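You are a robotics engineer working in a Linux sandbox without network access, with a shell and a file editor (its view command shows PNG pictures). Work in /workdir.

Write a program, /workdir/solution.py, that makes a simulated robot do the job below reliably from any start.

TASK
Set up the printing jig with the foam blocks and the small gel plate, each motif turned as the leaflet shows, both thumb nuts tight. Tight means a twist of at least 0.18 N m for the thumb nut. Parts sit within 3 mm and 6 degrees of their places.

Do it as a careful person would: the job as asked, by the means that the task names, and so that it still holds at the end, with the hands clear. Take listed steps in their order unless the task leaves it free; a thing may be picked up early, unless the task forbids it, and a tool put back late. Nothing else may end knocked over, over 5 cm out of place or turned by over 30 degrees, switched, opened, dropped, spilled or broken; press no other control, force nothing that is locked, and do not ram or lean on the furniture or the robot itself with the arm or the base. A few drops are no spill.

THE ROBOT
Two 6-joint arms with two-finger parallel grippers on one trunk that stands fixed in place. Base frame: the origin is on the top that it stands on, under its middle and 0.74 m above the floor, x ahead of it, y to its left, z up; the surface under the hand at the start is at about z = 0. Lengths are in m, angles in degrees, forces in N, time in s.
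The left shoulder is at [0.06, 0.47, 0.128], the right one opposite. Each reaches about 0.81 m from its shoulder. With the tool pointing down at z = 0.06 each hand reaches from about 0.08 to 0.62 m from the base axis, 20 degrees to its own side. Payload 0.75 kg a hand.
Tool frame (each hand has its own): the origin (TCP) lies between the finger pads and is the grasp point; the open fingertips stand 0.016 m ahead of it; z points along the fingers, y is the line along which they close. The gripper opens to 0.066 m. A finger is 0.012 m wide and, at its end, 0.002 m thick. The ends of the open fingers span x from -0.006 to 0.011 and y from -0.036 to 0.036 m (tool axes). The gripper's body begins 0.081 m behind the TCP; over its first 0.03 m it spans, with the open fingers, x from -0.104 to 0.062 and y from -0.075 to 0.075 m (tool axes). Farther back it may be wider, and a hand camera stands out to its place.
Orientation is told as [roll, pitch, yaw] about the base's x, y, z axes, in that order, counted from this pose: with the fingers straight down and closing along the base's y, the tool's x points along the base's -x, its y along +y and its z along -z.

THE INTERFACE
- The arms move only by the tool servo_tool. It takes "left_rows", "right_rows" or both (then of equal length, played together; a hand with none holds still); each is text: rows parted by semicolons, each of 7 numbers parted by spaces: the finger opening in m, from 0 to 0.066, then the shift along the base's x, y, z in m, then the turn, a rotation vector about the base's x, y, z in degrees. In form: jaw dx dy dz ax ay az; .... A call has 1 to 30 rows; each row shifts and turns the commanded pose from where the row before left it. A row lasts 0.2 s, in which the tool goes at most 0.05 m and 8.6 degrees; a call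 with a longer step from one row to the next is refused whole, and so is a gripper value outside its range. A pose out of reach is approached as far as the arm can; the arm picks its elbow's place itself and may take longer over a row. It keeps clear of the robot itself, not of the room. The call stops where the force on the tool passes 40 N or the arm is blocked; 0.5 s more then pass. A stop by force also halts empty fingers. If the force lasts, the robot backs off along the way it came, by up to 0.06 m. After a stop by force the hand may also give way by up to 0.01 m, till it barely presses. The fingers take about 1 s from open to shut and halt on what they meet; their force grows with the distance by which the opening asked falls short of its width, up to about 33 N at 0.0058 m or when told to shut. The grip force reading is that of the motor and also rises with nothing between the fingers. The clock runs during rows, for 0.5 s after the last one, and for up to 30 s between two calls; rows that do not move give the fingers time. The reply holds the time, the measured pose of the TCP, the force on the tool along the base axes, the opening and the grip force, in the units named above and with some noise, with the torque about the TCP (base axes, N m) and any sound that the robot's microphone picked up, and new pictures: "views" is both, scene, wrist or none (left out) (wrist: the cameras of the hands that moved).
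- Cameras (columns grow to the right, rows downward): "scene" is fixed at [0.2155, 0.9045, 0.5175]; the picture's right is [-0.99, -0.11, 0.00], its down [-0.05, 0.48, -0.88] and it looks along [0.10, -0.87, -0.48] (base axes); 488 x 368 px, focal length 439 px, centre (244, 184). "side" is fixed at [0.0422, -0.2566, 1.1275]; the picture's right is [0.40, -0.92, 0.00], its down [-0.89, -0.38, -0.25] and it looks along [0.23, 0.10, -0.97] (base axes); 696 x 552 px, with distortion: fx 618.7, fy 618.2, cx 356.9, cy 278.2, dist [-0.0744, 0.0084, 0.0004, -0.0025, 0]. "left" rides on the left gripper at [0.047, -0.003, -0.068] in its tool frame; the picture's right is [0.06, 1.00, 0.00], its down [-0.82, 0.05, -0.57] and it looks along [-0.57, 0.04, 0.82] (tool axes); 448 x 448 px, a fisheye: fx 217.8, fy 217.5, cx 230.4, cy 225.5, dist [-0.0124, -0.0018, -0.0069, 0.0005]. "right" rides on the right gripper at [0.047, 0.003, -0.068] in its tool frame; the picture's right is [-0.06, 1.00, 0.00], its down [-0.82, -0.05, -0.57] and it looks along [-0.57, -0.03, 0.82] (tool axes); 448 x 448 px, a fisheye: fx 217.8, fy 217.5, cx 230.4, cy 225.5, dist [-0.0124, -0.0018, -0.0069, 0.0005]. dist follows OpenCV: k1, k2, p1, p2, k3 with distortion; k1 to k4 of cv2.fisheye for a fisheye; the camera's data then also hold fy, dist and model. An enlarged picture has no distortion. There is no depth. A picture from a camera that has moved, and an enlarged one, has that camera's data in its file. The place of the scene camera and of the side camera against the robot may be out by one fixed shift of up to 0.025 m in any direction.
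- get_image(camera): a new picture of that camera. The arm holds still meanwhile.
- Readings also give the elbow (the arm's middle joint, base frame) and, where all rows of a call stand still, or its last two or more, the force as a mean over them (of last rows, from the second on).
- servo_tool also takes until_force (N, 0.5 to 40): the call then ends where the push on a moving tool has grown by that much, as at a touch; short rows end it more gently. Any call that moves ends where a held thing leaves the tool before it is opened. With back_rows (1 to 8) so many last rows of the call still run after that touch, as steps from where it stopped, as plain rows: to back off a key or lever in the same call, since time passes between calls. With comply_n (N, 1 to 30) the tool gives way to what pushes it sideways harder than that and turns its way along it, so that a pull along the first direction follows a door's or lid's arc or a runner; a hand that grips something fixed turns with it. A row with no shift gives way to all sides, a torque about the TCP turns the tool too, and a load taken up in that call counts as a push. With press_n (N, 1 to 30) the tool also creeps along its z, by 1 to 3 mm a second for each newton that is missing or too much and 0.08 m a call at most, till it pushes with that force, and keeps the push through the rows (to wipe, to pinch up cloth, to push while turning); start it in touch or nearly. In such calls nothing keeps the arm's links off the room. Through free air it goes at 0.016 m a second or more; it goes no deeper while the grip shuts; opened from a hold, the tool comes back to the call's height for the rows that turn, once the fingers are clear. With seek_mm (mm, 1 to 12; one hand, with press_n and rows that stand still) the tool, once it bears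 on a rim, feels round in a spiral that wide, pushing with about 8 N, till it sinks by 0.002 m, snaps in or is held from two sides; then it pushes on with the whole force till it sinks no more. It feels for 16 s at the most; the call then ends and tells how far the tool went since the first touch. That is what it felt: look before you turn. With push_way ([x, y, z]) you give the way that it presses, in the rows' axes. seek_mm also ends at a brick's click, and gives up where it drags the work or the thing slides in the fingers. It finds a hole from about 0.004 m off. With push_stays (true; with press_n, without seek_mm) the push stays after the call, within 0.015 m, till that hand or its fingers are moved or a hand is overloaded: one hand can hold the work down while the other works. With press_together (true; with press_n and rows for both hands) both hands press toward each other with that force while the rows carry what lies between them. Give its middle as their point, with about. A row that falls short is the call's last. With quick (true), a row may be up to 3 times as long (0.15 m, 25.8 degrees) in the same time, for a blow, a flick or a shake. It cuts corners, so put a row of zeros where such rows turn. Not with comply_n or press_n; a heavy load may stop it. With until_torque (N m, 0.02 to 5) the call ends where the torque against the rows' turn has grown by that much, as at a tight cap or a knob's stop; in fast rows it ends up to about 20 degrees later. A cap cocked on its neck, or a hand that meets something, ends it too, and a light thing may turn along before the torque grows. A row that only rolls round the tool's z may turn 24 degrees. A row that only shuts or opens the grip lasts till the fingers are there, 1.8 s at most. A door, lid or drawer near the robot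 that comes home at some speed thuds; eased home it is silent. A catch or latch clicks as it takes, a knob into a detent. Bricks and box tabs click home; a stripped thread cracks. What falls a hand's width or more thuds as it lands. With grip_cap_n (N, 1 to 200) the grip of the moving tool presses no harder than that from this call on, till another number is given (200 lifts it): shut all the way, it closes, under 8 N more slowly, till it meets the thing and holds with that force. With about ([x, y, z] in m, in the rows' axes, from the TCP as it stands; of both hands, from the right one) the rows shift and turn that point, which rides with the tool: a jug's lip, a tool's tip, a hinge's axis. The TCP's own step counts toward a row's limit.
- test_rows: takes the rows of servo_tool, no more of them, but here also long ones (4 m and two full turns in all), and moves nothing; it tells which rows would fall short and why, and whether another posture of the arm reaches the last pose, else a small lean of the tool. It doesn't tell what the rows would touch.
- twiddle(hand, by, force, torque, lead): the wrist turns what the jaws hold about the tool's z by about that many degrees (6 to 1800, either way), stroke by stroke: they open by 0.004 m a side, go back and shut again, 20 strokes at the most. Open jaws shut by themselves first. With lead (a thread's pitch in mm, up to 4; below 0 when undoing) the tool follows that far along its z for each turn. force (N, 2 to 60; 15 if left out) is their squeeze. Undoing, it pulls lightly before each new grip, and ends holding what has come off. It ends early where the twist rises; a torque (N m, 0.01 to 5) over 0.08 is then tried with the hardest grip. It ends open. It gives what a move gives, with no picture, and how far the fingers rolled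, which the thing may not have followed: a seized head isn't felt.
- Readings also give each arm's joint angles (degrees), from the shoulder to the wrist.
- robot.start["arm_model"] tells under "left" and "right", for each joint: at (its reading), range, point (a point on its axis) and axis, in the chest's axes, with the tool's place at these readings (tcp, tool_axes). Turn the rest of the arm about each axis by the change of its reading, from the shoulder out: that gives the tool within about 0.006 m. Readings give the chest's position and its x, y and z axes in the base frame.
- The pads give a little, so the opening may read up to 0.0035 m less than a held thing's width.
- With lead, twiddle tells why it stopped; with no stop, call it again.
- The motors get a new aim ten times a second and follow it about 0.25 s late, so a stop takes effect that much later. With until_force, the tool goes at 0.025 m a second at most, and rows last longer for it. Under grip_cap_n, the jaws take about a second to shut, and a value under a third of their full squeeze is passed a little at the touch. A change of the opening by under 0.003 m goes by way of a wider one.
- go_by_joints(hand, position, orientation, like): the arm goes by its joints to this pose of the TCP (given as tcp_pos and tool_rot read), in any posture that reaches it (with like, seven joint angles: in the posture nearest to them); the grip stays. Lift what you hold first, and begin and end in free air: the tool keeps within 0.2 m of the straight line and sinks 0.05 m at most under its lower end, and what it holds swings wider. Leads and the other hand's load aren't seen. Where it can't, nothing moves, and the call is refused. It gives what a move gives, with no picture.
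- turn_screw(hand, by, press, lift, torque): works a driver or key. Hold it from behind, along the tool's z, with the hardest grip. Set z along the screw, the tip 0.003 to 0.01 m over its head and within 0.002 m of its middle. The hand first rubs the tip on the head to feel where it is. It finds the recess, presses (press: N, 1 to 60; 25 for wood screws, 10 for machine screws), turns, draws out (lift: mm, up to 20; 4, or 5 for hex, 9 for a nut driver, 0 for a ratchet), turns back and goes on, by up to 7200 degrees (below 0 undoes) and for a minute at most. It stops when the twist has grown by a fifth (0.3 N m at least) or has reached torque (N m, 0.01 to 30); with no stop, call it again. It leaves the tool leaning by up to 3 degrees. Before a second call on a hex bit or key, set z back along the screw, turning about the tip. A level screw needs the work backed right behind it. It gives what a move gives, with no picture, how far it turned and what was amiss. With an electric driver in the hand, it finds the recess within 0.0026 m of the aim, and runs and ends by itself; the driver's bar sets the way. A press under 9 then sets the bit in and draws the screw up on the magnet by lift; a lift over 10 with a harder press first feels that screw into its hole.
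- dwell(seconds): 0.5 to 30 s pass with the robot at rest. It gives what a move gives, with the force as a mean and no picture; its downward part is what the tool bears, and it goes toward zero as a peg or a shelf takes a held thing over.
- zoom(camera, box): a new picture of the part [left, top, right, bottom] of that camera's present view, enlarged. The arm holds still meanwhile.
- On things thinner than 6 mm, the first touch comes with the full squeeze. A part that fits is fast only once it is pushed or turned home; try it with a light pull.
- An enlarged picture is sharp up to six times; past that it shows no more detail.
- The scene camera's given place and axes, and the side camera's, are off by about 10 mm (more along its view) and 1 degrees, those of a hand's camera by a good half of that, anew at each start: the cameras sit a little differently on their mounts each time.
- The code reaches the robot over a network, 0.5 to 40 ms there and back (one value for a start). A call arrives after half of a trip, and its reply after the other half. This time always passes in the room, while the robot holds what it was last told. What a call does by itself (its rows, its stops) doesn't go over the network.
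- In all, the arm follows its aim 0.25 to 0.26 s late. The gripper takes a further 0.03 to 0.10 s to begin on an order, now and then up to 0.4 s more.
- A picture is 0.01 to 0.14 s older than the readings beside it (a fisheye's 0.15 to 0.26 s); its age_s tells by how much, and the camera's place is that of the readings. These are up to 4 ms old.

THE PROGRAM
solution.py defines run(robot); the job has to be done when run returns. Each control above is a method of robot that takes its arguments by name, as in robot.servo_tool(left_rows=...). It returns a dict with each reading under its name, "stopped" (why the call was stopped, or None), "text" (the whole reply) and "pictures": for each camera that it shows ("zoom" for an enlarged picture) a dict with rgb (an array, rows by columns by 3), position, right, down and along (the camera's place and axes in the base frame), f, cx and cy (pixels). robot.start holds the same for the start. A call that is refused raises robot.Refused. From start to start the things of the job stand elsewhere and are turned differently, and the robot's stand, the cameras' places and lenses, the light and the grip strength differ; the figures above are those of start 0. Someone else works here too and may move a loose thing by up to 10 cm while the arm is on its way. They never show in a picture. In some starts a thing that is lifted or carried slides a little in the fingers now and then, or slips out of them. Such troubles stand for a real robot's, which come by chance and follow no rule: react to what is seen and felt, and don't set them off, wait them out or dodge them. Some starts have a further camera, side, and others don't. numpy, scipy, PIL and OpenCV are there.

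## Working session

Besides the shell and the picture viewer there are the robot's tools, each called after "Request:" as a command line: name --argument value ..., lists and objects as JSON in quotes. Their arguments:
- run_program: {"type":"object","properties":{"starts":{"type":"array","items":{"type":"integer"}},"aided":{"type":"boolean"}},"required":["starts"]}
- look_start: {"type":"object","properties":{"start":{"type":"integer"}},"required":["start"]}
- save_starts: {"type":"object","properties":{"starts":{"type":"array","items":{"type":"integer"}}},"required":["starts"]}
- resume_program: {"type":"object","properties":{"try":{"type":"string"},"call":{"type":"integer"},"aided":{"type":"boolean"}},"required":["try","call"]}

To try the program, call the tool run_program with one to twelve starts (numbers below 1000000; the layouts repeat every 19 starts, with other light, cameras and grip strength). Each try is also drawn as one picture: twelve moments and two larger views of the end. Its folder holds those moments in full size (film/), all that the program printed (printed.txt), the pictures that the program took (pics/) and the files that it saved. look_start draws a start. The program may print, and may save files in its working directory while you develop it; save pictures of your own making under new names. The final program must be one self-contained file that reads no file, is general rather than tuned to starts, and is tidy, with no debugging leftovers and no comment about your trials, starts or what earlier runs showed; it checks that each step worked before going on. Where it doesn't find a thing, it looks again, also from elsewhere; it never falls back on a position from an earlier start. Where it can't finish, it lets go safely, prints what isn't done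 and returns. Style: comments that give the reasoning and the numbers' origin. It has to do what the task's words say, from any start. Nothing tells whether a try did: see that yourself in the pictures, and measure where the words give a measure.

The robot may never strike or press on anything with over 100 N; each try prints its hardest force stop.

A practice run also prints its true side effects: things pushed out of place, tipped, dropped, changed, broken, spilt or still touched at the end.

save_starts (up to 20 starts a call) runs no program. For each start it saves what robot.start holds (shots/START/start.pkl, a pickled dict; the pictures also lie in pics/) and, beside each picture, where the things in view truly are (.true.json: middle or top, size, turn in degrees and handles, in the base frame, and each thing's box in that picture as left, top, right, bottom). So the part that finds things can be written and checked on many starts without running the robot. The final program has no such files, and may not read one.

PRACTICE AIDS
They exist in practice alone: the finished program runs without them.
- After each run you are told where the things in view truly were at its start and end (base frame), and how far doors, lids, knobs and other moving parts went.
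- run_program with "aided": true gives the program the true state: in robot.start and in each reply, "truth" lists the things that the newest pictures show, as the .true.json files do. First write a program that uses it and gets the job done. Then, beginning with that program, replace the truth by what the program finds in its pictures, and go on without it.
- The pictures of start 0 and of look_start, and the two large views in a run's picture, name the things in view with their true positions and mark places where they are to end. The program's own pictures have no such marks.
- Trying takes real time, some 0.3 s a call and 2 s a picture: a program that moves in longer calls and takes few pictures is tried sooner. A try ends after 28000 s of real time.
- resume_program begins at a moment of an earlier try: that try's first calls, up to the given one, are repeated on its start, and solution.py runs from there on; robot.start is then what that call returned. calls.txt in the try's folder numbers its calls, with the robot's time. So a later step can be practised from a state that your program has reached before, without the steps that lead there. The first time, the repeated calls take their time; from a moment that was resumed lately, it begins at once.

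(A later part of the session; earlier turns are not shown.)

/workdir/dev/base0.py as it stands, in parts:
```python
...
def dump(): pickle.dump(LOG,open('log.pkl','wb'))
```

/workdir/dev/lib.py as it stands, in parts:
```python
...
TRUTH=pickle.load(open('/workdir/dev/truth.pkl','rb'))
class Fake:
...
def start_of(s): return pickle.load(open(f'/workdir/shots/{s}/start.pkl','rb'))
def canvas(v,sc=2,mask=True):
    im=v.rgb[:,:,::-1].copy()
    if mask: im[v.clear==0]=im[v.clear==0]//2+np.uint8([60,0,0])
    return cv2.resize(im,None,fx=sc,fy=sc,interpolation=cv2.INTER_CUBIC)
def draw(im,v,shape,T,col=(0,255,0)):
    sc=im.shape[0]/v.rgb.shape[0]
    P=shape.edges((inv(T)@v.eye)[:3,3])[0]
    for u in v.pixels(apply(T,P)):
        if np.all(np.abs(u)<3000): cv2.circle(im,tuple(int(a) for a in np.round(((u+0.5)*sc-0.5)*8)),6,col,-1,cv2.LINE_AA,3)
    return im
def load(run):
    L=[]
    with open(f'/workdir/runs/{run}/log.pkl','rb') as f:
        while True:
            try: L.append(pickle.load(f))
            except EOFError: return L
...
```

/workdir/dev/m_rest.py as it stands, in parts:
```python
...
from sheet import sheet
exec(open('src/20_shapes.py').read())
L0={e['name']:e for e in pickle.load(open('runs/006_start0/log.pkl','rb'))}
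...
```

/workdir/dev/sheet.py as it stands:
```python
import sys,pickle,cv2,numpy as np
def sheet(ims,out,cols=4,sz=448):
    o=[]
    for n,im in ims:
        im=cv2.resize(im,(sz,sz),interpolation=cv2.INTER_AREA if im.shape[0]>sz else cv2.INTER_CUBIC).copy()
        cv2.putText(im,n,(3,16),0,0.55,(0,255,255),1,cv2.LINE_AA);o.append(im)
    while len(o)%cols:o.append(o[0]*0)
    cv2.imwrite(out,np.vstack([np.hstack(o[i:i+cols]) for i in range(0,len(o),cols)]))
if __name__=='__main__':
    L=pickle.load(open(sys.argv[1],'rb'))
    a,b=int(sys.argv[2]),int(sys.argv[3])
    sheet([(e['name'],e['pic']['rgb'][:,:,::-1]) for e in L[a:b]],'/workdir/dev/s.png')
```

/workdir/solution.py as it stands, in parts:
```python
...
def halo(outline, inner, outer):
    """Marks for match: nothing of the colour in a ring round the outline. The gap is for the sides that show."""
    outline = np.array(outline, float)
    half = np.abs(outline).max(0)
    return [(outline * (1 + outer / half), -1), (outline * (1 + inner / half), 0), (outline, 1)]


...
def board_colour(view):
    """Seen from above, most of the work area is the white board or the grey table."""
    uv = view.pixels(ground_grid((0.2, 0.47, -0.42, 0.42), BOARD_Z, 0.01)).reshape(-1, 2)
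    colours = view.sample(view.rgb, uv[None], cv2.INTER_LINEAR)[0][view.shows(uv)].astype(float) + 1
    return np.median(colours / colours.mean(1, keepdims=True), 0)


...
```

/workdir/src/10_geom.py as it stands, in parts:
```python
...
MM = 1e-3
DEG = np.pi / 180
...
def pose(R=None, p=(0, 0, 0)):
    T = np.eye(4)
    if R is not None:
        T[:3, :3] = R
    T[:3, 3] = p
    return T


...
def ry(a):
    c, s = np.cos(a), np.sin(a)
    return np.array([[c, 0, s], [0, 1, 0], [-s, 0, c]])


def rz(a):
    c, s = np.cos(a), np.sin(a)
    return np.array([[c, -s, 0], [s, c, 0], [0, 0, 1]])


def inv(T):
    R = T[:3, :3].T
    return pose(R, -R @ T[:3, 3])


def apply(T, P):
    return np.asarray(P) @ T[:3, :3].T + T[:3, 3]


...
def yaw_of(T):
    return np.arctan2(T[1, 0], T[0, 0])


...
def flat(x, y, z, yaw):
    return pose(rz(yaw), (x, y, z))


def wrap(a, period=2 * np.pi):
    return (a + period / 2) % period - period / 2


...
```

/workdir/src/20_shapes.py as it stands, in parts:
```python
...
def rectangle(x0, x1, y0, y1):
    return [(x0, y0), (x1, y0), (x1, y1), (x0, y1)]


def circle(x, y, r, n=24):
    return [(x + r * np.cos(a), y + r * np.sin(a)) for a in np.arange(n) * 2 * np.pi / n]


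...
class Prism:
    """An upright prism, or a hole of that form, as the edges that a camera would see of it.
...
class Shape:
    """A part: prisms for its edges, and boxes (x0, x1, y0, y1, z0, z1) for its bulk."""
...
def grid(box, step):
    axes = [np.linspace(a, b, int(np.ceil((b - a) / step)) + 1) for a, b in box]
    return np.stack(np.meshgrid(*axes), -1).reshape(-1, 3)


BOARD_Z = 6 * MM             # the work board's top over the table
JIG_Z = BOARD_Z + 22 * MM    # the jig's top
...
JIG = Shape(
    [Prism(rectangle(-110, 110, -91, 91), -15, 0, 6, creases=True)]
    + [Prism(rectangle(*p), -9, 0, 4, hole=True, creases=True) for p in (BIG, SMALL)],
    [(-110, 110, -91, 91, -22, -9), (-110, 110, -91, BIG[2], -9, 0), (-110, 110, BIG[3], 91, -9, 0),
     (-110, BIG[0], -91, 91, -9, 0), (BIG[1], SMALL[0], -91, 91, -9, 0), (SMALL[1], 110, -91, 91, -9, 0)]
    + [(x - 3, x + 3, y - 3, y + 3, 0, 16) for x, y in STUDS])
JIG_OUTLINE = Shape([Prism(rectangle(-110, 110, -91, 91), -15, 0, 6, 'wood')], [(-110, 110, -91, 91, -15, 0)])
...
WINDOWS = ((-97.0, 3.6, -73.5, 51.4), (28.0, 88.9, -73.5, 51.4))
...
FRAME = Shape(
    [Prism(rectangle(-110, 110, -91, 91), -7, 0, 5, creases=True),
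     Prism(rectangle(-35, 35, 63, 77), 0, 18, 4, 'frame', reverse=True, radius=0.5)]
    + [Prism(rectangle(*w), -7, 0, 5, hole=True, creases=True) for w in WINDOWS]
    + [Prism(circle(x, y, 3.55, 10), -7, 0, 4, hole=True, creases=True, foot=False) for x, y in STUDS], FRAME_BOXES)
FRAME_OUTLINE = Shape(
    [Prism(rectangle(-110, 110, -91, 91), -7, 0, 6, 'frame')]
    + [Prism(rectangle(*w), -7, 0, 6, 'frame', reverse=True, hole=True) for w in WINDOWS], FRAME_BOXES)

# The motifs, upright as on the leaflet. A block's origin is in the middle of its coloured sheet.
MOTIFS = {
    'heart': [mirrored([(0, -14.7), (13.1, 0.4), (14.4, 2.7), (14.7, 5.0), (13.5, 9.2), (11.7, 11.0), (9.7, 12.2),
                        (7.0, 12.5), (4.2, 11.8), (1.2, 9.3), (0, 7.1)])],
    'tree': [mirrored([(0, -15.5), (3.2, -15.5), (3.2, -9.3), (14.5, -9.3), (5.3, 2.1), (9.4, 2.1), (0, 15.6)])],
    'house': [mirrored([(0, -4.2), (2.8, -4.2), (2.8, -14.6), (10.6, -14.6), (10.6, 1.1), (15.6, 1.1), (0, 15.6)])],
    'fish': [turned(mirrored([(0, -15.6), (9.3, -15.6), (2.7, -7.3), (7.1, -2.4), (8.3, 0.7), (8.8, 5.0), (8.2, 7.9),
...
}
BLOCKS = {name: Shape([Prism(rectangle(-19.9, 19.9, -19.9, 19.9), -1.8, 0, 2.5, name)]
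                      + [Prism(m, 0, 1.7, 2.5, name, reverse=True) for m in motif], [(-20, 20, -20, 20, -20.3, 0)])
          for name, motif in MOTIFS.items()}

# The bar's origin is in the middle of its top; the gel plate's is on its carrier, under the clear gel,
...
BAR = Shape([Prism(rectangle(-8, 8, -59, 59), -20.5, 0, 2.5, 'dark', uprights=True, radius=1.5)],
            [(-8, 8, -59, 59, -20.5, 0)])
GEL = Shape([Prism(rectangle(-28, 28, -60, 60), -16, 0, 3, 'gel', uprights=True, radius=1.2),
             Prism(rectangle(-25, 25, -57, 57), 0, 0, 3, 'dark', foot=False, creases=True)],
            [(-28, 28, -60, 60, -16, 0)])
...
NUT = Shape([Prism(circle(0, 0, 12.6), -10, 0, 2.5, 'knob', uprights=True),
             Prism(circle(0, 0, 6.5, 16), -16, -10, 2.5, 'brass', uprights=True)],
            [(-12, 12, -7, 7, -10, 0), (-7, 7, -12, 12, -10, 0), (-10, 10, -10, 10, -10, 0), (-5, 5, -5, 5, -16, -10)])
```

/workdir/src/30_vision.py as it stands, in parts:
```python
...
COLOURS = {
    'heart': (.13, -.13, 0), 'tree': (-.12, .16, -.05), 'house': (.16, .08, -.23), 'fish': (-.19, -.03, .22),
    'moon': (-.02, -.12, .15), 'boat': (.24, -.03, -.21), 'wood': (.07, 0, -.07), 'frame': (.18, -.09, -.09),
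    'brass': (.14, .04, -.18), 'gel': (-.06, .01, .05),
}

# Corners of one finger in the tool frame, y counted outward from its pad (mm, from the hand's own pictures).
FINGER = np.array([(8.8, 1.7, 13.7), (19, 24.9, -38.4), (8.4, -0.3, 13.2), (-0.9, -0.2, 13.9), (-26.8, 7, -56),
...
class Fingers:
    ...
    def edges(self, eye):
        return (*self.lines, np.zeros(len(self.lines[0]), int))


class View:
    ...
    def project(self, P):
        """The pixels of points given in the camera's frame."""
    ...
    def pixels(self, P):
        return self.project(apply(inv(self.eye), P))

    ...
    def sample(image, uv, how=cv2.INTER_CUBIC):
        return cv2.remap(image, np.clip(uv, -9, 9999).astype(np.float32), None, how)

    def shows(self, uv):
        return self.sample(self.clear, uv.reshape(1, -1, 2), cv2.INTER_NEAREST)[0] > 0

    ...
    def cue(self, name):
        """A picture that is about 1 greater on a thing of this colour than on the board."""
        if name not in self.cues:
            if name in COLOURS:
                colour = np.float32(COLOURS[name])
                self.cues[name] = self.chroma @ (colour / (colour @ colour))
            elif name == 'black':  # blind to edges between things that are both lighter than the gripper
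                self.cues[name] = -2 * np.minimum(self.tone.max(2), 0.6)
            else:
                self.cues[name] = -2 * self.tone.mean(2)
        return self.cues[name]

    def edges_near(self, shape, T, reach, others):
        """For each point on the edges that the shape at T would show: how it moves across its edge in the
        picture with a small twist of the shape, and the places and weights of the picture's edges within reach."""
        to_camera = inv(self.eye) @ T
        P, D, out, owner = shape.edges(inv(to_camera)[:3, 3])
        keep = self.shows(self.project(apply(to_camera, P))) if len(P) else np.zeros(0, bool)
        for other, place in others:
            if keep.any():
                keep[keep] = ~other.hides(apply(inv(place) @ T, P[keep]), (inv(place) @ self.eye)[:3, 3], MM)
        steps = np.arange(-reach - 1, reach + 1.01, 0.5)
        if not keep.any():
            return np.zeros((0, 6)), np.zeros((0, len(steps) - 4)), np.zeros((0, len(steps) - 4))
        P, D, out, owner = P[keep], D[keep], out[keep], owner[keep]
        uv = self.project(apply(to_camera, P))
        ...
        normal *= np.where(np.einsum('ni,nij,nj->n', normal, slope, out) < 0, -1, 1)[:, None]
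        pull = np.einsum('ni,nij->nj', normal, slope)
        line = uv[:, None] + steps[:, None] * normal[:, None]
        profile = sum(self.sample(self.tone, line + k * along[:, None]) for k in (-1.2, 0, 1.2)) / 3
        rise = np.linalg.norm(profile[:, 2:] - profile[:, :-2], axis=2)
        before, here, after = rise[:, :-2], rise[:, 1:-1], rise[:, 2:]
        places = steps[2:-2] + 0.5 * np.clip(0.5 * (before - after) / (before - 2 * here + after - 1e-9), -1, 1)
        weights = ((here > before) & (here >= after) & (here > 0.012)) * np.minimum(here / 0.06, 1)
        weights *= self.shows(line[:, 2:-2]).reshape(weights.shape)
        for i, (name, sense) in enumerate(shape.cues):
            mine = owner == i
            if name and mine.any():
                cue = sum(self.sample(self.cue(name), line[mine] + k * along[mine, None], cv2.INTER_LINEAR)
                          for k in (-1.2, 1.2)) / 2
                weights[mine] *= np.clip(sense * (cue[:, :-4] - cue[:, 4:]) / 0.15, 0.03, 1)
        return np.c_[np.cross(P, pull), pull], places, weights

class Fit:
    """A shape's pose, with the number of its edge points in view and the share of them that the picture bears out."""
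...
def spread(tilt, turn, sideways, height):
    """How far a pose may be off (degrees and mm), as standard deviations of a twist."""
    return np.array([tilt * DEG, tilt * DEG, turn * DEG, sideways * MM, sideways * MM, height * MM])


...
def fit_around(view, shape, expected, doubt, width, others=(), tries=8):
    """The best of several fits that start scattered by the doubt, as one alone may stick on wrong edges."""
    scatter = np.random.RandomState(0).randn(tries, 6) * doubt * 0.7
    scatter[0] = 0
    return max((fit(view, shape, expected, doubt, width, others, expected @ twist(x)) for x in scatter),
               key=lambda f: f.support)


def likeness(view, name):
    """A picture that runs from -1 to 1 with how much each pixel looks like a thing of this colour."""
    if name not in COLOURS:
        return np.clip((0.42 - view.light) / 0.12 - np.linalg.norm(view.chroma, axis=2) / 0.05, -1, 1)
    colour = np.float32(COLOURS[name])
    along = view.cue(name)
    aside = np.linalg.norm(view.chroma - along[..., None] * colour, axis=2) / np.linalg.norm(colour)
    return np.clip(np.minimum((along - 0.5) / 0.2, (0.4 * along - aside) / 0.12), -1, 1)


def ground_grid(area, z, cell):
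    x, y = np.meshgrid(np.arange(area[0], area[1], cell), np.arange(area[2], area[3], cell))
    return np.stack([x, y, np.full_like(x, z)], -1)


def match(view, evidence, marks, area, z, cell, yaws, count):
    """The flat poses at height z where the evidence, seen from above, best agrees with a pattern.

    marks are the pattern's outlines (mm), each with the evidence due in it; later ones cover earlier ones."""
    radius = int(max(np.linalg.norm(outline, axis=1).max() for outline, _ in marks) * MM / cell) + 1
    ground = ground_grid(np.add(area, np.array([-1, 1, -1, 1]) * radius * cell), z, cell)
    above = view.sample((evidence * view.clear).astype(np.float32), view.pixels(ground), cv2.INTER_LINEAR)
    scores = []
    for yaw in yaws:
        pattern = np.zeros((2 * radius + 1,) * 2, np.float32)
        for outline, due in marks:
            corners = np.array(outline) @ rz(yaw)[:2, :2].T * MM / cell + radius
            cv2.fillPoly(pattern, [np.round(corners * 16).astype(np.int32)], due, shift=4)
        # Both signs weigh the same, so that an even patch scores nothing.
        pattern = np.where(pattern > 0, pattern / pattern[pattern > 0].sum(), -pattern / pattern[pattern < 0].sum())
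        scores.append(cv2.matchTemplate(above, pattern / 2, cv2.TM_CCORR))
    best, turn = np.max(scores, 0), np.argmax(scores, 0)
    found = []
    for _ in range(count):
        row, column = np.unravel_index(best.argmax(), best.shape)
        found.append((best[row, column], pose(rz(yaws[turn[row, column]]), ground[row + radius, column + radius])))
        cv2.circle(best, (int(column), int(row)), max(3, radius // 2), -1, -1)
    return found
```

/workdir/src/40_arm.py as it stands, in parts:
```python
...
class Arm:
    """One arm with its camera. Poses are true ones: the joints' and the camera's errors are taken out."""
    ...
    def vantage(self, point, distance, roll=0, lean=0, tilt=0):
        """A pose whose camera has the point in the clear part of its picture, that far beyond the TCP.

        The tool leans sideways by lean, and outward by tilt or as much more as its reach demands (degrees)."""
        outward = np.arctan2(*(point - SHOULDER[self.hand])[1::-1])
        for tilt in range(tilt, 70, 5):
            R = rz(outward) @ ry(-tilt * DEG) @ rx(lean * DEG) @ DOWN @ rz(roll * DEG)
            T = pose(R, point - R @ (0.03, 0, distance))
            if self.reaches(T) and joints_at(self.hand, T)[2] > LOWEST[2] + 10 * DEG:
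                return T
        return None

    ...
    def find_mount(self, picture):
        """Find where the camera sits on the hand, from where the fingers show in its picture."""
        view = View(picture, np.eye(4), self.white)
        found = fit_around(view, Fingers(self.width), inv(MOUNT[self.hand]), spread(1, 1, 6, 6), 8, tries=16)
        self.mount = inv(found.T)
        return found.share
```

View /workdir/dev/s.png

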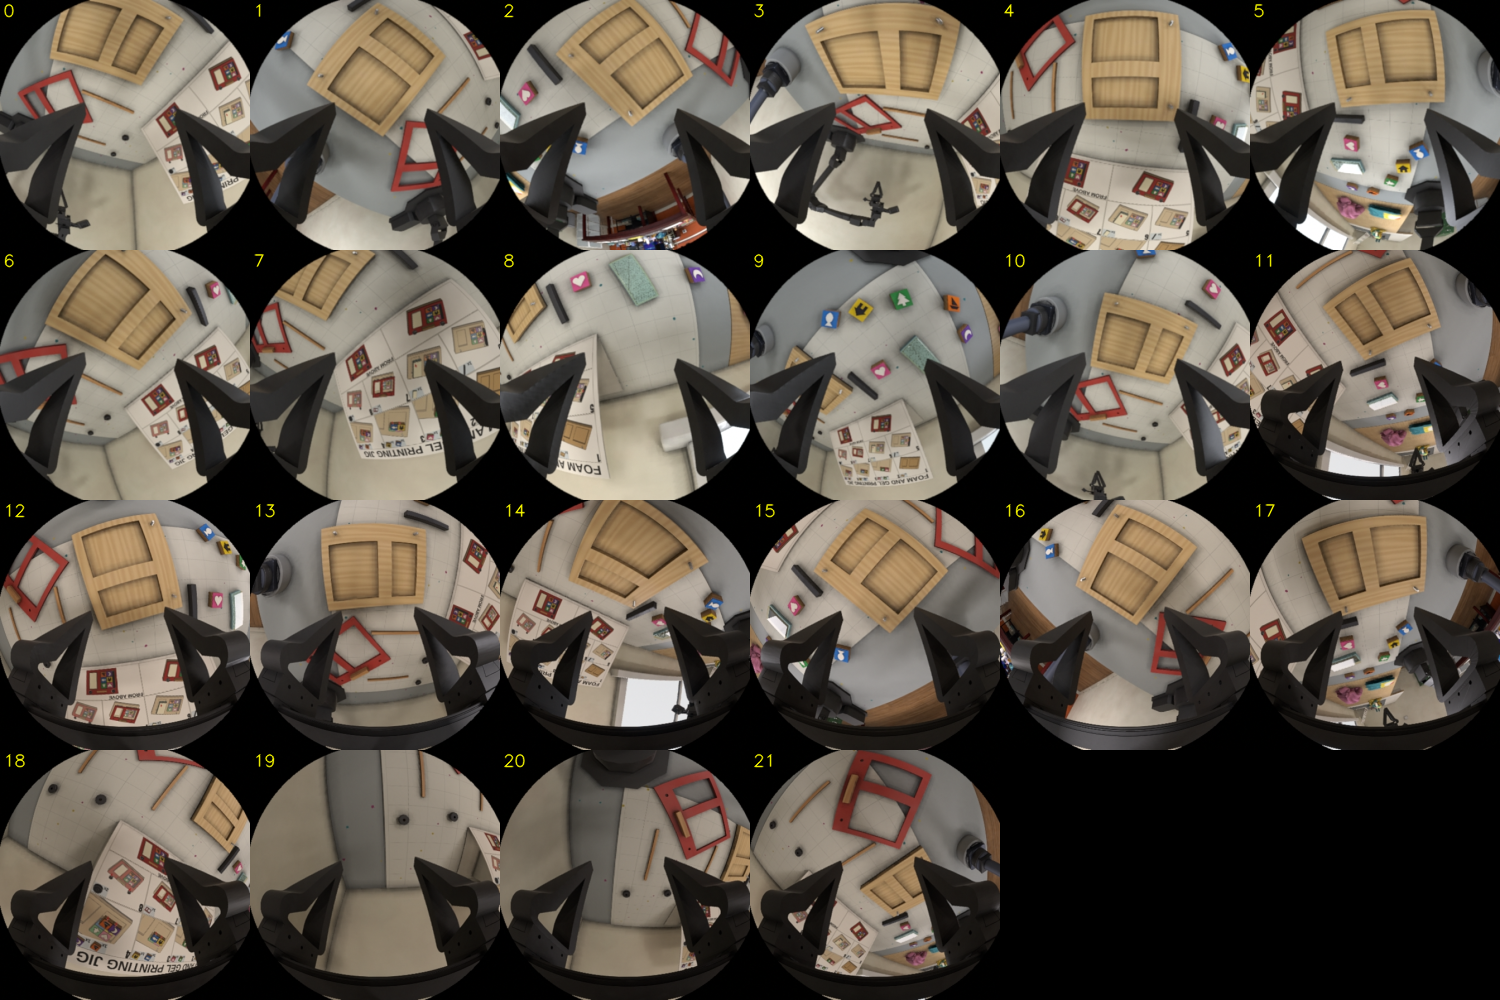

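```bash
cd /workdir && cat > src/50_parts.py <<'E'


# ---------------------------------------------------------------- finding the parts

WORK_AREA = (0.03, 0.64, -0.66, 0.62)  # where on the table the things may lie


def halo(outline, inner, outer):
    """Marks for match: nothing of the colour in a ring round the outline. The gap is for the sides that show."""
    outline = np.array(outline, float)
    half = np.abs(outline).max(0)
    return [(outline * (1 + outer / half), -1), (outline * (1 + inner / half), 0), (outline, 1)]


class Part:
    """A loose thing. T is its last known pose, or None. It looks the same after a turn by period; turns
    are those that a rough look can't tell apart; a fit must be borne out by the share good of its edges."""

    def __init__(self, name, shape, colour, marks, cell, period, turns=(0,), good=0.6, outline=None):
        self.name, self.shape, self.colour, self.marks, self.cell = name, shape, colour, marks, cell * MM
        self.period, self.turns, self.good, self.outline = period * DEG, turns, good, outline
        self.size = np.linalg.norm(marks[2][0], axis=1).max() * MM
        self.T = None

    def candidates(self, view, area, ground, count):
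        """Flat poses on that ground where the picture has a patch of this part's colour and form."""
        steps = max(1, round(self.period * self.size / (2 * self.cell)))
        found = match(view, likeness(view, self.colour), self.marks, area, ground - self.shape.low[2], self.cell,
                      np.arange(steps) * self.period / steps, count)
        return [T for score, T in found if score > 0.25]

    def refine(self, view, T, doubt, others, tries=3):
        width = np.clip(doubt[3] * view.focal[0] / np.linalg.norm(T[:3, 3] - view.eye[:3, 3]), 1.5, 9)
        return fit_around(view, self.shape, T, doubt, width, others, tries)

    def believes(self, found):
        """Enough of the part must be in view, and enough of that borne out."""
        return found.share > self.good and found.seen > 0.4 * len(self.shape.edges(np.array([0.05, 0.05, 0.2]))[0])

    def search(self, view, area, others, grounds=(BOARD_Z,), doubt=spread(5, 4, 4, 4), count=2):
        """All fits that are to be believed in an area, the best first."""
        fits = []
        for T in [T for ground in grounds for T in self.candidates(view, area, ground, count)]:
            if self.outline:
                T = fit_around(view, self.outline, T, doubt, 8, others, 4).T
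            fits.append(max((self.refine(view, T @ pose(rz(turn * DEG)), spread(2, 1, 2, 3) if self.outline else doubt,
                                         others) for turn in self.turns), key=lambda f: f.support))
            log('search', self.name, fits[-1].T, fits[-1].seen, fits[-1].share)  #DBG
        return sorted(filter(self.believes, fits), key=lambda f: -f.support)


def make_parts():
    plate = halo(rectangle(-110, 110, -91, 91), 6, 25)
    windows = [(rectangle(*(np.array(w) + (5, -5, 5, -5))), -1) for w in WINDOWS]
    parts = [Part('jig', JIG, 'wood', plate, 6, 180, (0, 180), 0.62, JIG_OUTLINE),
             Part('frame', FRAME, 'frame', plate + windows, 5, 360, (0,), 0.55, FRAME_OUTLINE),
             Part('bar', BAR, 'dark', halo(rectangle(-8, 8, -59, 59), 12, 24), 2.5, 180),
             Part('gel', GEL, 'gel', halo(rectangle(-28, 28, -60, 60), 9, 22), 3, 180, good=0.45)]
    parts += [Part(name, BLOCKS[name], name, halo(rectangle(-20, 20, -20, 20), 2, 9) + [(m, -1) for m in MOTIFS[name]],
                   1.5, 360, (0, 90, 180, 270)) for name in BLOCKS]
    parts += [Part(name, NUT, 'dark', halo(circle(0, 0, 12), 8, 16), 2, 0, good=0.45) for name in ('nut', 'other nut')]
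    return {part.name: part for part in parts}


def board_colour(view):
    """Seen from above, most of the work area is the white board or the grey table."""
    uv = view.pixels(ground_grid((0.2, 0.47, -0.42, 0.42), BOARD_Z, 0.01)).reshape(-1, 2)
    colours = view.sample(view.rgb, uv[None], cv2.INTER_LINEAR)[0][view.shows(uv)].astype(float) + 1
    return np.median(colours / colours.mean(1, keepdims=True), 0)


def find_board(views):
    """The middle of the board (0.54 by 0.92 m), from the step in brightness at its near and side edges."""
    cell, area = 2 * MM, (0.1, 0.46, -0.58, 0.58)
    ground = ground_grid(area, BOARD_Z, cell)
    steps = np.zeros((2,) + ground.shape[:2])
    for view in views:
        uv = view.pixels(ground)
        light = np.log(view.sample(view.light, uv, cv2.INTER_LINEAR) + 0.05)
        plain = view.shows(uv).reshape(light.shape) & (light > -0.9)
        plain &= np.linalg.norm(view.sample(view.chroma, uv, cv2.INTER_LINEAR), axis=2) < 0.06
        for k, axis in enumerate((1, 0)):
            both = np.roll(plain, 3, axis) & np.roll(plain, -3, axis)
            steps[k] += both * np.clip(np.roll(light, -3, axis) - np.roll(light, 3, axis), -0.15, 0.15)
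    span = round(0.92 / cell)
    near, sides = steps[0].sum(0)[5:85], steps[1].sum(1)[5:-5]
    return np.array([area[0] + (5 + near.argmax()) * cell + 0.27,
                     area[2] + (5 + (sides[:-span] - sides[span:]).argmax()) * cell + 0.46])


def fixtures(board):
    """What stands fixed, as shapes with poses: the leaflet on the board, the robot's pole and feet, the wall."""
    room = Shape([], [(-50, 50, -50, 50, 0, 1100), (-200, 900, -750, -660, 0, 900)]
                 + [(60 - r, 60 + r, y - r, y + r, 0, top) for y in (-470, 470) for r, top in ((100, 25), (55, 170))])
    leaflet = Shape([], [(0, 60, -210, 210, 0, 330)])
    return [(room, np.eye(4)), (leaflet, pose(ry(36 * DEG), (board[0] + 0.052, board[1], BOARD_Z)))]
E
sed -i 's/T = pose(R, point - R @ (0.03, 0, distance))/T = pose(R, point - R @ (0.015, 0, distance))/' src/40_arm.py
cat >> dev/lib.py <<'E'
NAMES={'jig':'printing jig','frame':'red paper frame','bar':'black lock bar','gel':'small gel plate','heart':'pink heart block','tree':'green tree block','house':'yellow house block','fish':'blue fish block','moon':'purple moon block','boat':'orange boat block'}
def board_of(s): return np.array(TRUTH[s%19].get('white work board',{}).get('centre',[.423,.002])[:2])
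E
cat > dev/t3.py <<'E'
exec(open('/workdir/dev/lib.py').read())
R=[];SE=[]
def log(k,*a):
    if k=='search': SE.append(a)
def startviews(s):
    S=start_of(s);V=[]
    for h in('left','right'):
        a=Arm(Fake(S),h);a.find_mount(S['pictures'][h]);a.white=board_colour(a.view(S['pictures'][h]));v=a.view(S['pictures'][h])
        f=make_parts()['jig'].search(v,WORK_AREA,[],doubt=spread(4,4,12,8));j=TRUTH[s]['printing jig']
        if f: v.eye=flat(*j['centre'][:2],JIG_Z,j['yaw']*DEG)@inv(f[0].T)@v.eye;v.name=f'{s}{h[0]}';V.append(v)
    return V
if __name__=='__main__':
  if not os.path.exists('dev/sv.pkl'): pickle.dump({s:startviews(s) for s in range(19)},open('dev/sv.pkl','wb'))
  SV=pickle.load(open('dev/sv.pkl','rb'))
  for s in range(19):
    V=SV[s]
    if not V: continue
    print(s,len(V),((find_board(V)-board_of(s))/MM).round(),end='; ')
    for v in V:
        for n,p in make_parts().items():
            if n in('jig','other nut'): continue
            SE.clear();t=time.time();p.search(v,WORK_AREA,fixtures(board_of(s)),count=3 if n=='nut' else 2);t=time.time()-t
            tr=TRUTH[s]['nuts'] if n=='nut' else [TRUTH[s][NAMES[n]]]
            for t0 in tr:
                c=np.array(t0['centre']);vis=v.shows(v.pixels(c+np.array([[1,1,0],[1,-1,0],[-1,1,0],[-1,-1,0]])*p.size*.6)).all()
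                d=np.linalg.norm(c-v.eye[:3,3]);hit=[(T,se,sh) for _,T,se,sh in SE if np.linalg.norm(T[:2,3]-c[:2])<.025]
                if vis: R.append(('true',n,v.name,d,t,max(hit,key=lambda h:h[2]) if hit else None,t0))
            for _,T,se,sh in SE:
                if all(np.linalg.norm(T[:2,3]-t0['centre'][:2])>.025 for t0 in tr) and se>8: R.append(('false',n,v.name,0,t,(T,se,sh),None))
  pickle.dump(R,open('dev/t3.pkl','wb'));print()
  for n in make_parts():
    T=[r for r in R if r[1]==n and r[0]=='true' and r[3]<.45];F=[r for r in R if r[1]==n and r[0]=='false']
    if not T: continue
    per=make_parts()[n].period or .001
    print(n,len(T),'t %.2f'%np.mean([r[4] for r in T]),'missed',[(r[2],round(r[3],2)) for r in T if r[5] is None],'shares',np.percentile([r[5][2] for r in T if r[5]],[0,10,50,100]),'badyaw',[r[2] for r in T if r[5] and abs(wrap(yaw_of(r[5][0])-r[6]['yaw']*DEG,per))>.15],'false',sorted([(round(float(r[5][2]),2),r[5][1],r[2]) for r in F])[::-1][:4])
E
python3 dev/t3.py 2>&1 | sed 's/np.float64//g'
```

```text
Traceback (most recent call last):
  File "/workdir/dev/t3.py", line 18, in <module>
    print(s,len(V),((find_board(V)-board_of(s))/MM).round(),end='; ')
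                     ~~~~~~~~~~^^^
  File "/workdir/src/50_parts.py", line 80, in find_board
    plain = view.shows(uv).reshape(light.shape) & (light > -0.9)
            ~~~~~~~~~~^^^^
  File "/workdir/src/30_vision.py", line 78, in shows
    return self.sample(self.clear, uv.reshape(1, -1, 2), cv2.INTER_NEAREST)[0] > 0
           ~~~~~~~~~~~^^^^^^^^^^^^^^^^^^^^^^^^^^^^^^^^^^^^^^^^^^^^^^^^^^^^^
  File "/workdir/src/30_vision.py", line 75, in sample
    return cv2.remap(image, np.clip(uv, -9, 9999).astype(np.float32), None, how)
           ~~~~~~~~~^^^^^^^^^^^^^^^^^^^^^^^^^^^^^^^^^^^^^^^^^^^^^^^^^^^^^^^^^^^^
cv2.error: OpenCV(4.12.0) /io/opencv/modules/imgproc/src/imgwarp.cpp:1713: error: (-215:Assertion failed) dst.cols < SHRT_MAX && dst.rows < SHRT_MAX && src.cols < SHRT_MAX && src.rows < SHRT_MAX in function 'remap'
```

```bash
cd /workdir && python3 - <<'E'
p='src/30_vision.py';s=open(p).read()
s=s.replace("""        return self.sample(self.clear, uv.reshape(1, -1, 2), cv2.INTER_NEAREST)[0] > 0
""","""        column, row = np.moveaxis(np.clip(np.round(uv), 0, np.array(self.clear.shape[::-1]) - 1).astype(int), -1, 0)
        return self.clear[row, column] > 0
""")
s=s.replace("self.shows(line[:, 2:-2]).reshape(weights.shape)","self.shows(line[:, 2:-2])")
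s=s.replace("keep = self.shows(self.project(apply(to_camera, P))) if len(P) else np.zeros(0, bool)","keep = self.shows(self.project(apply(to_camera, P)))")
open(p,'w').write(s)
p='src/50_parts.py';s=open(p).read()
s=s.replace("view.shows(uv).reshape(light.shape)","view.shows(uv)")
s=s.replace("""BOARD_Z, 0.01)).reshape(-1, 2)
    colours = view.sample(view.rgb, uv[None], cv2.INTER_LINEAR)[0][view.shows(uv)]""","""BOARD_Z, 0.01))
    colours = view.sample(view.rgb, uv, cv2.INTER_LINEAR)[view.shows(uv)]""")
open(p,'w').write(s)
E
time python3 dev/t3.py 2>&1 | sed 's/np.float64//g'
```

```text
0 2 [ 5. -4.]; 1 2 [41.  0.]; 2 2 [1. 4.]; 3 2 [  5. -10.]; 4 2 [ 3. -6.]; 5 1 [  3. 138.]; 6 2 [1. 8.]; 7 2 [-1.  2.]; 8 2 [-1. -4.]; 9 1 [5. 0.]; 10 2 [  5. 106.]; 11 2 [ 1. -2.]; 13 1 [ 41. 104.]; 14 2 [ 3. 12.]; 15 2 [ 9. 24.]; 16 2 [  3. 126.]; 17 2 [ 7. -2.]; 18 2 [  5. 124.]; 
frame 5 t 0.41 missed [] shares [0.78 0.79 0.82 0.84] badyaw [] false [(0.43, 492, '14r'), (0.42, 418, '7r'), (0.41, 491, '9r'), (0.41, 421, '0r')]
bar 8 t 0.22 missed [('14l', (0.37))] shares [0.57 0.58 0.85 0.87] badyaw [] false [(0.74, 74, '7l'), (0.74, 74, '0r'), (0.73, 63, '17l'), (0.71, 62, '2l')]
gel 8 t 0.20 missed [('2l', (0.34)), ('11l', (0.29)), ('15l', (0.29)), ('18l', (0.34))] shares [0.47 0.53 0.69 0.7 ] badyaw [] false [(0.46, 165, '3r'), (0.45, 159, '8r'), (0.43, 109, '18l'), (0.43, 52, '1r')]
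heart 11 t 0.77 missed [] shares [0.71 0.79 0.84 0.87] badyaw [] false [(0.32, 102, '14l'), (0.32, 102, '10l'), (0.29, 102, '5l'), (0.29, 102, '11l')]
tree 12 t 0.72 missed [] shares [0.76 0.78 0.82 0.84] badyaw [] false [(0.72, 110, '18r'), (0.38, 110, '18r'), (0.23, 110, '10l'), (0.21, 110, '5l')]
house 11 t 0.70 missed [('2l', (0.32))] shares [0.6  0.66 0.71 0.75] badyaw ['13r'] false [(0.54, 114, '2l'), (0.28, 114, '14l'), (0.27, 114, '14r'), (0.24, 114, '17l')]
fish 16 t 0.70 missed [] shares [0.74 0.8  0.84 0.86] badyaw [] false [(0.51, 102, '0r'), (0.38, 102, '7r'), (0.38, 102, '4l'), (0.34, 102, '2r')]
moon 15 t 0.67 missed [] shares [0.75 0.82 0.85 0.86] badyaw [] false [(0.32, 106, '10l'), (0.28, 106, '3r'), (0.25, 106, '8l'), (0.18, 106, '2l')]
boat 13 t 0.71 missed [] shares [0.57 0.59 0.73 0.78] badyaw [] false [(0.86, 9, '16l'), (0.84, 11, '8l'), (0.84, 11, '18l'), (0.78, 20, '14r')]
nut 14 t 0.12 missed [('15r', (0.44)), ('18r', (0.38))] shares [0.53 0.61 0.8  0.87] badyaw [] false [(0.75, 15, '1r'), (0.73, 24, '1l'), (0.72, 13, '18r'), (0.63, 40, '8r')]
real	2m31.361s
user	2m15.135s
sys	0m16.776s
```

```bash
cd /workdir && cat > dev/t4.py <<'E'
exec(open('/workdir/dev/lib.py').read())
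SV=pickle.load(open('dev/sv.pkl','rb'));R=pickle.load(open('dev/t3.pkl','rb'));VV={v.name:v for V in SV.values() for v in V};P=make_parts()
def crop(v,c,im,r=45):
    u=(v.pixels(c)*im.shape[0]/448).astype(int);r=r*im.shape[0]//448;im=cv2.copyMakeBorder(im,r,r,r,r,0);return im[max(u[1],0):u[1]+2*r,max(u[0],0):u[0]+2*r]
ims=[]
for r in R:
    v=VV[r[2]]
    if r[1]=='gel' and r[0]=='true' and r[3]<.45:
        c=np.array(r[6]['centre']);ims.append((r[2]+'g',crop(v,c,canvas(v,2,False))))
        l=(likeness(v,'gel')*127+128).astype(np.uint8);ims.append(('',crop(v,c,np.dstack([l]*3))))
    if r[1] in('bar','nut','tree') and r[0]=='false' and r[5][2]>.6: ims.append((r[2]+r[1],crop(v,r[5][0][:3,3],draw(canvas(v,2,False),v,P[r[1]].shape,r[5][0]))))
    if r[1] in('bar','nut','house') and r[0]=='true' and r[3]<.45 and (r[5] is None or r[5][2]<.62): ims.append((r[2]+'miss',crop(v,np.array(r[6]['centre']),canvas(v,2,False))))
print(len(ims));sheet(ims[:48],'dev/s.png',8,170)
E
python3 dev/t4.py
```

```text
43
```

View /workdir/dev/s.png

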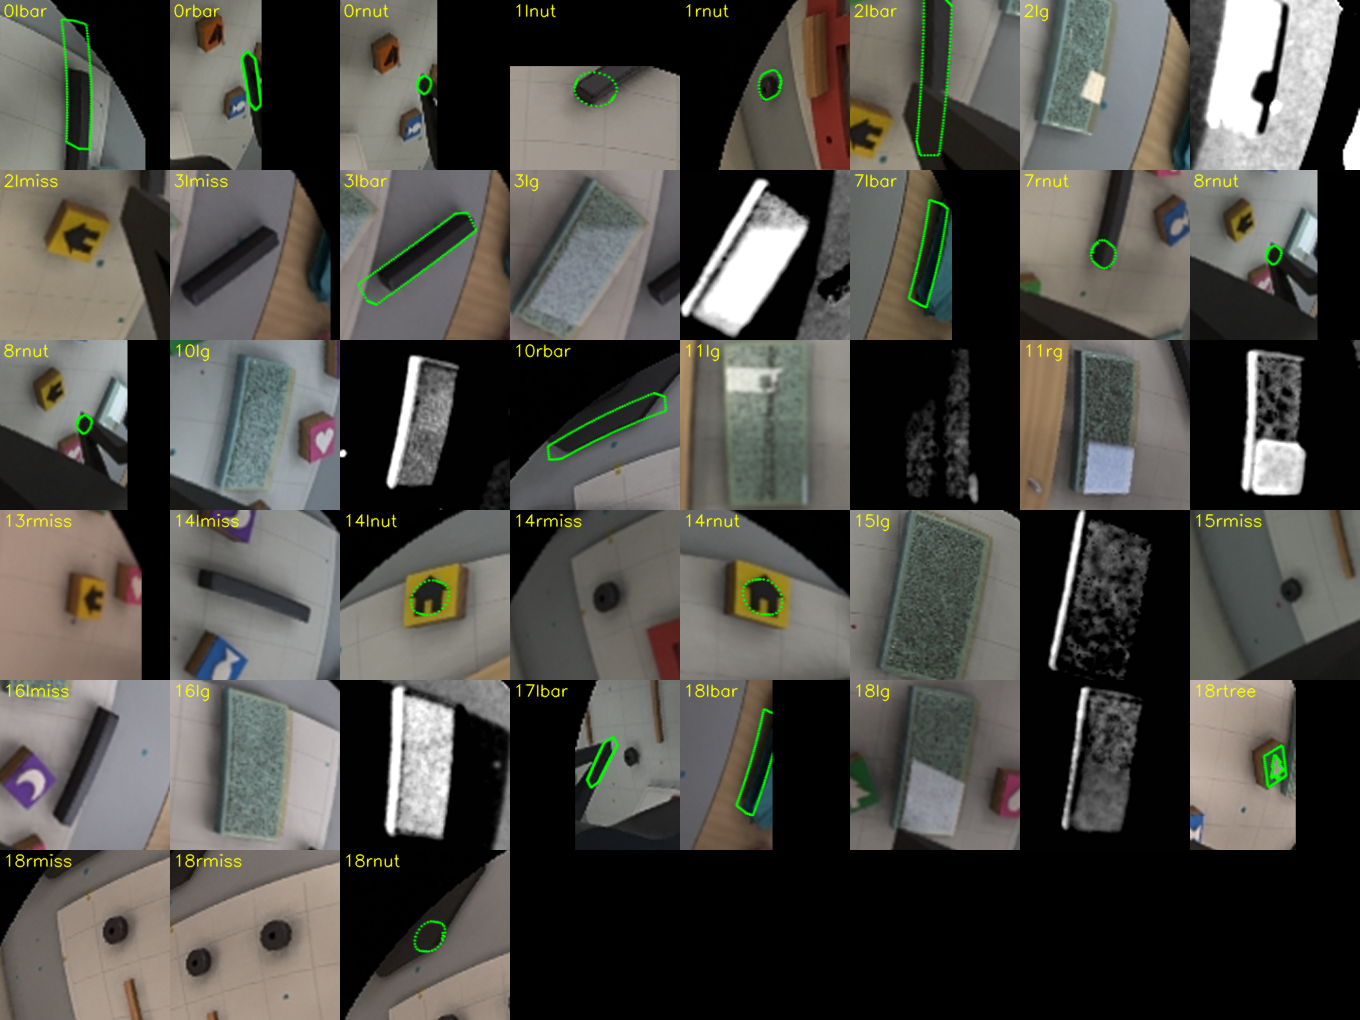

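```bash
cd /workdir && cat > dev/t5.py <<'E'
exec(open('/workdir/dev/lib.py').read())
SV=pickle.load(open('dev/sv.pkl','rb'));R=pickle.load(open('dev/t3.pkl','rb'));VV={v.name:v for V in SV.values() for v in V};P=make_parts()
def at(v,P):
    uv=v.pixels(P)[None];ok=v.shows(uv)[0]
    return np.r_[np.median(v.sample(v.chroma,uv)[0][ok],0)*100,np.percentile(v.sample(v.light,uv)[0][ok],[20,50,80])] if ok.sum()>5 else None
for r in R:
    v=VV[r[2]]
    if r[0]=='true' and r[3]<.45 and r[1] in('gel','bar'):
        T=flat(*r[6]['centre'],r[6]['yaw']*DEG) if r[5] is None else r[5][0];w=.02 if r[1]=='gel' else .005
        b=board_of(int(r[2][:-1]))
        print(r[1],r[2],at(v,apply(T,grid(((-w,w),(-.05,.05),(0,0)),.004))),'table',at(v,grid(((.25,.45),(b[1]+.475,b[1]+.55),(0,0)),.01)))
E
python3 dev/t5.py
```

```text
bar 2l [-2.01 -0.83  2.87  0.21  0.3   0.31] table [-3.69 -0.59  4.15  0.77  0.85  0.94]
gel 2l [-3.92 -0.48  4.24  0.78  0.86  0.94] table [-3.69 -0.59  4.15  0.77  0.85  0.94]
bar 3l [-2.02 -0.96  2.93  0.25  0.29  0.61] table [-2.56 -0.44  2.99  0.39  0.7   0.72]
gel 3l [-4.13  0.33  3.91  0.69  0.85  0.9 ] table [-2.56 -0.44  2.99  0.39  0.7   0.72]
bar 6l [-0.07 -0.12  0.29  0.13  0.17  0.24] table [-2.25 -0.3   2.55  0.8   0.91  0.94]
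bar 7l [-0.96 -0.82  1.79  0.35  0.39  0.42] table [-2.1  -0.19  2.34  0.7   0.73  0.77]
bar 7r [-1.92 -0.83  2.7   0.26  0.32  0.36] table [-2.34 -0.29  2.7   0.63  0.67  0.68]
gel 10l [-3.26  1.42  1.83  0.64  0.73  0.78] table [-1.79 -0.27  2.04  0.72  0.73  0.74]
bar 11l [-1.33 -0.8   2.11  0.3   0.34  0.39] table [-3.34 -0.55  3.9   0.78  0.86  0.91]
gel 11l [-2.7   1.87  0.87  0.56  0.66  0.84] table [-3.34 -0.55  3.9   0.78  0.86  0.91]
gel 11r [-3.26  1.56  1.54  0.51  0.57  1.26] table None
bar 14l [-2.31 -0.98  3.37  0.36  0.38  0.41] table [-2.97 -0.11  3.12  0.64  0.91  1.05]
gel 15l [-2.74  1.69  1.03  0.51  0.56  0.62] table [-1.89 -0.16  2.06  0.74  0.76  0.78]
bar 16l [-0.53 -1.07  1.64  0.13  0.16  0.21] table [-2.77 -0.39  3.16  0.98  1.    1.02]
gel 16l [-4.47  1.85  2.62  0.73  0.77  0.82] table [-2.77 -0.39  3.16  0.98  1.    1.02]
gel 18l [-2.59  1.5   1.6   0.52  0.59  1.08] table [-1.77 -0.42  2.18  0.7   0.72  0.74]
```

```bash
cd /workdir && python3 - <<'E'
p='src/30_vision.py';s=open(p).read()
s=s.replace("""    'brass': (.14, .04, -.18), 'gel': (-.06, .01, .05),
}
""","""    'brass': (.14, .04, -.18),
}
GREEN = np.float32([0, 1, 0.14]) / 0.018  # 1 on the gel plate; 0 on the board and on the bluish table
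""")
s=s.replace("""            elif name == 'black':""","""            elif name == 'gel':
                self.cues[name] = 0.5 * self.chroma @ GREEN + self.cue('dark')
            elif name == 'black':""")
s=s.replace("""    if name not in COLOURS:
        return np.clip((0.42 - view.light) / 0.12 - np.linalg.norm(view.chroma, axis=2) / 0.05, -1, 1)
""","""    if name not in COLOURS:  # the dark parts and the gel have little colour
        measure = cv2.blur(view.chroma @ GREEN, (3, 3)) / 0.3 - 1.6 if name == 'gel' else (0.52 - view.light) / 0.1
        return np.clip(np.minimum(measure, (0.1 - np.linalg.norm(view.chroma, axis=2)) / 0.02), -1, 1)
""")
i=s.index('def match(')
s=s[:i]+'''def match(view, evidence, marks, area, z, cell, yaws, count):
    """Flat poses at height z, with scores up to 1, where the evidence, seen from above, agrees with a pattern.

    marks are the pattern's outlines (mm), each with the evidence due in it; later ones cover earlier ones."""
    radius = int(max(np.linalg.norm(outline, axis=1).max() for outline, _ in marks) * MM / cell) + 1
    ground = ground_grid(np.add(area, np.array([-1, 1, -1, 1]) * radius * cell), z, cell)
    above = view.sample((evidence * view.clear).astype(np.float32), view.pixels(ground), cv2.INTER_LINEAR)
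    # Seen at a flatter angle than 30 degrees, a thing's sides hide its form.
    above *= np.linalg.norm(ground - view.eye[:3, 3], axis=2) < 2 * (view.eye[2, 3] - z)
    patterns = []
    for yaw in yaws:
        pattern = np.zeros((2 * radius + 1,) * 2, np.float32)
        for outline, due in marks:
            corners = np.array(outline) @ rz(yaw)[:2, :2].T * MM / cell + radius
            cv2.fillPoly(pattern, [np.round(corners * 16).astype(np.int32)], due, shift=4)
        # Both signs weigh the same, so that an even patch scores nothing.
        patterns.append(pattern / 2 / np.where(pattern > 0, pattern[pattern > 0].sum(), -pattern[pattern < 0].sum()))
    # Only the places with enough of the colour around them are worth turning the pattern on.
    amount = cv2.boxFilter((above > 0).astype(np.float32), -1, (2 * radius,) * 2, normalize=False)
    worth = amount[radius:-radius, radius:-radius] > 0.35 * (patterns[0] > 0).sum()
    found = []
    for left, top, wide, high, _ in cv2.connectedComponentsWithStats(worth.astype(np.uint8))[2][1:]:
        patch = above[top:top + high + 2 * radius, left:left + wide + 2 * radius]
        scores = np.array([cv2.matchTemplate(patch, pattern, cv2.TM_CCORR) for pattern in patterns])
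        best, turn = scores.max(0), scores.argmax(0)
        for _ in range(count):
            row, column = np.unravel_index(best.argmax(), best.shape)
            found.append((best[row, column], pose(rz(yaws[turn[row, column]]),
                                                  ground[top + row + radius, left + column + radius])))
            cv2.circle(best, (int(column), int(row)), max(3, radius * 2 // 3), -1, -1)
    return sorted(found, key=lambda f: -f[0])[:count]
'''
open(p,'w').write(s)
p='src/20_shapes.py';s=open(p).read()
s=s.replace("""BLOCKS = {name: Shape([Prism(rectangle(-19.9, 19.9, -19.9, 19.9), -1.8, 0, 2.5, name)]
                      + [Prism(m, 0, 1.7, 2.5, name, reverse=True) for m in motif], [(-20, 20, -20, 20, -20.3, 0)])
""","""BLOCKS = {name: Shape([Prism(rectangle(-19.9, 19.9, -19.9, 19.9), -1.8, 0, 2.5, name)]
                      + [Prism(m, 0, 1.7, 2.5, 'dark', reverse=name not in ('house', 'boat')) for m in motif],
                      [(-20, 20, -20, 20, -20.3, 0)])
""").replace("# The motifs, upright as on the leaflet. A block's","# The motifs, upright as on the leaflet: black on house and boat, else white. A block's").replace("A block's origin is in the middle of its coloured sheet.","\n# A block's origin is in the middle of its coloured sheet.").replace("else white. \n","else white.\n")
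open(p,'w').write(s)
p='dev/t3.py';s=open(p).read()
s=s.replace("p.search(v,WORK_AREA,fixtures(board_of(s)),count=3 if n=='nut' else 2)","p.search(v,WORK_AREA,fixtures(board_of(s)),count=6 if n=='nut' else 2)").replace("and se>8:","and p.believes(Fit(T,se,1)):").replace("print(s,len(V),((find_board(V)-board_of(s))/MM).round(),end='; ')","pass")
s=s.replace("if vis: R","if vis and d<1.9*(v.eye[2,3]-c[2]): R")
open(p,'w').write(s)
E
rm dev/sv.pkl; time python3 dev/t3.py 2>&1 | sed 's/np.float64//g'
```

```text
frame 5 t 0.32 missed [] shares [0.78 0.79 0.82 0.84] badyaw [] false [(0.56, 332, '10r'), (0.5, 432, '16l'), (0.45, 448, '6l'), (0.41, 491, '9r')]
bar 8 t 0.14 missed [('3l', (0.38))] shares [0.55 0.56 0.85 0.87] badyaw [] false [(0.73, 74, '0r'), (0.72, 122, '3l'), (0.72, 122, '0l'), (0.6, 65, '4l')]
gel 8 t 0.11 missed [('2l', (0.34)), ('18l', (0.34))] shares [0.36 0.41 0.58 0.77] badyaw [] false [(0.62, 232, '4r'), (0.53, 238, '2l'), (0.53, 121, '15l'), (0.52, 153, '2l')]
heart 11 t 0.25 missed [] shares [0.68 0.8  0.84 0.86] badyaw [] false [(0.46, 102, '6l'), (0.33, 102, '10l'), (0.25, 102, '5l'), (0.24, 102, '15r')]
tree 12 t 0.23 missed [] shares [0.76 0.78 0.83 0.85] badyaw [] false [(0.72, 110, '18r'), (0.35, 110, '18r'), (0.22, 110, '10l'), (0.21, 110, '6l')]
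house 11 t 0.23 missed [] shares [0.69 0.77 0.83 0.86] badyaw [] false [(0.33, 114, '14l'), (0.31, 113, '17l'), (0.29, 114, '14r'), (0.23, 114, '16l')]
fish 16 t 0.29 missed [] shares [0.74 0.81 0.84 0.86] badyaw [] false [(0.43, 102, '0r'), (0.33, 102, '8r'), (0.31, 102, '7r'), (0.31, 102, '4l')]
moon 15 t 0.26 missed [] shares [0.75 0.83 0.85 0.86] badyaw [] false [(0.31, 106, '3r'), (0.29, 106, '10l')]
boat 13 t 0.30 missed [] shares [0.71 0.73 0.83 0.86] badyaw [] false [(0.46, 54, '9r'), (0.46, 49, '16r'), (0.45, 68, '18r'), (0.44, 119, '10r')]
nut 14 t 0.15 missed [('15r', (0.44)), ('18r', (0.38))] shares [0.51 0.61 0.8  0.87] badyaw [] false [(0.76, 21, '6r'), (0.73, 24, '1l'), (0.66, 40, '0l'), (0.64, 39, '8r')]
real	1m11.812s
user	1m8.770s
sys	0m3.723s
```

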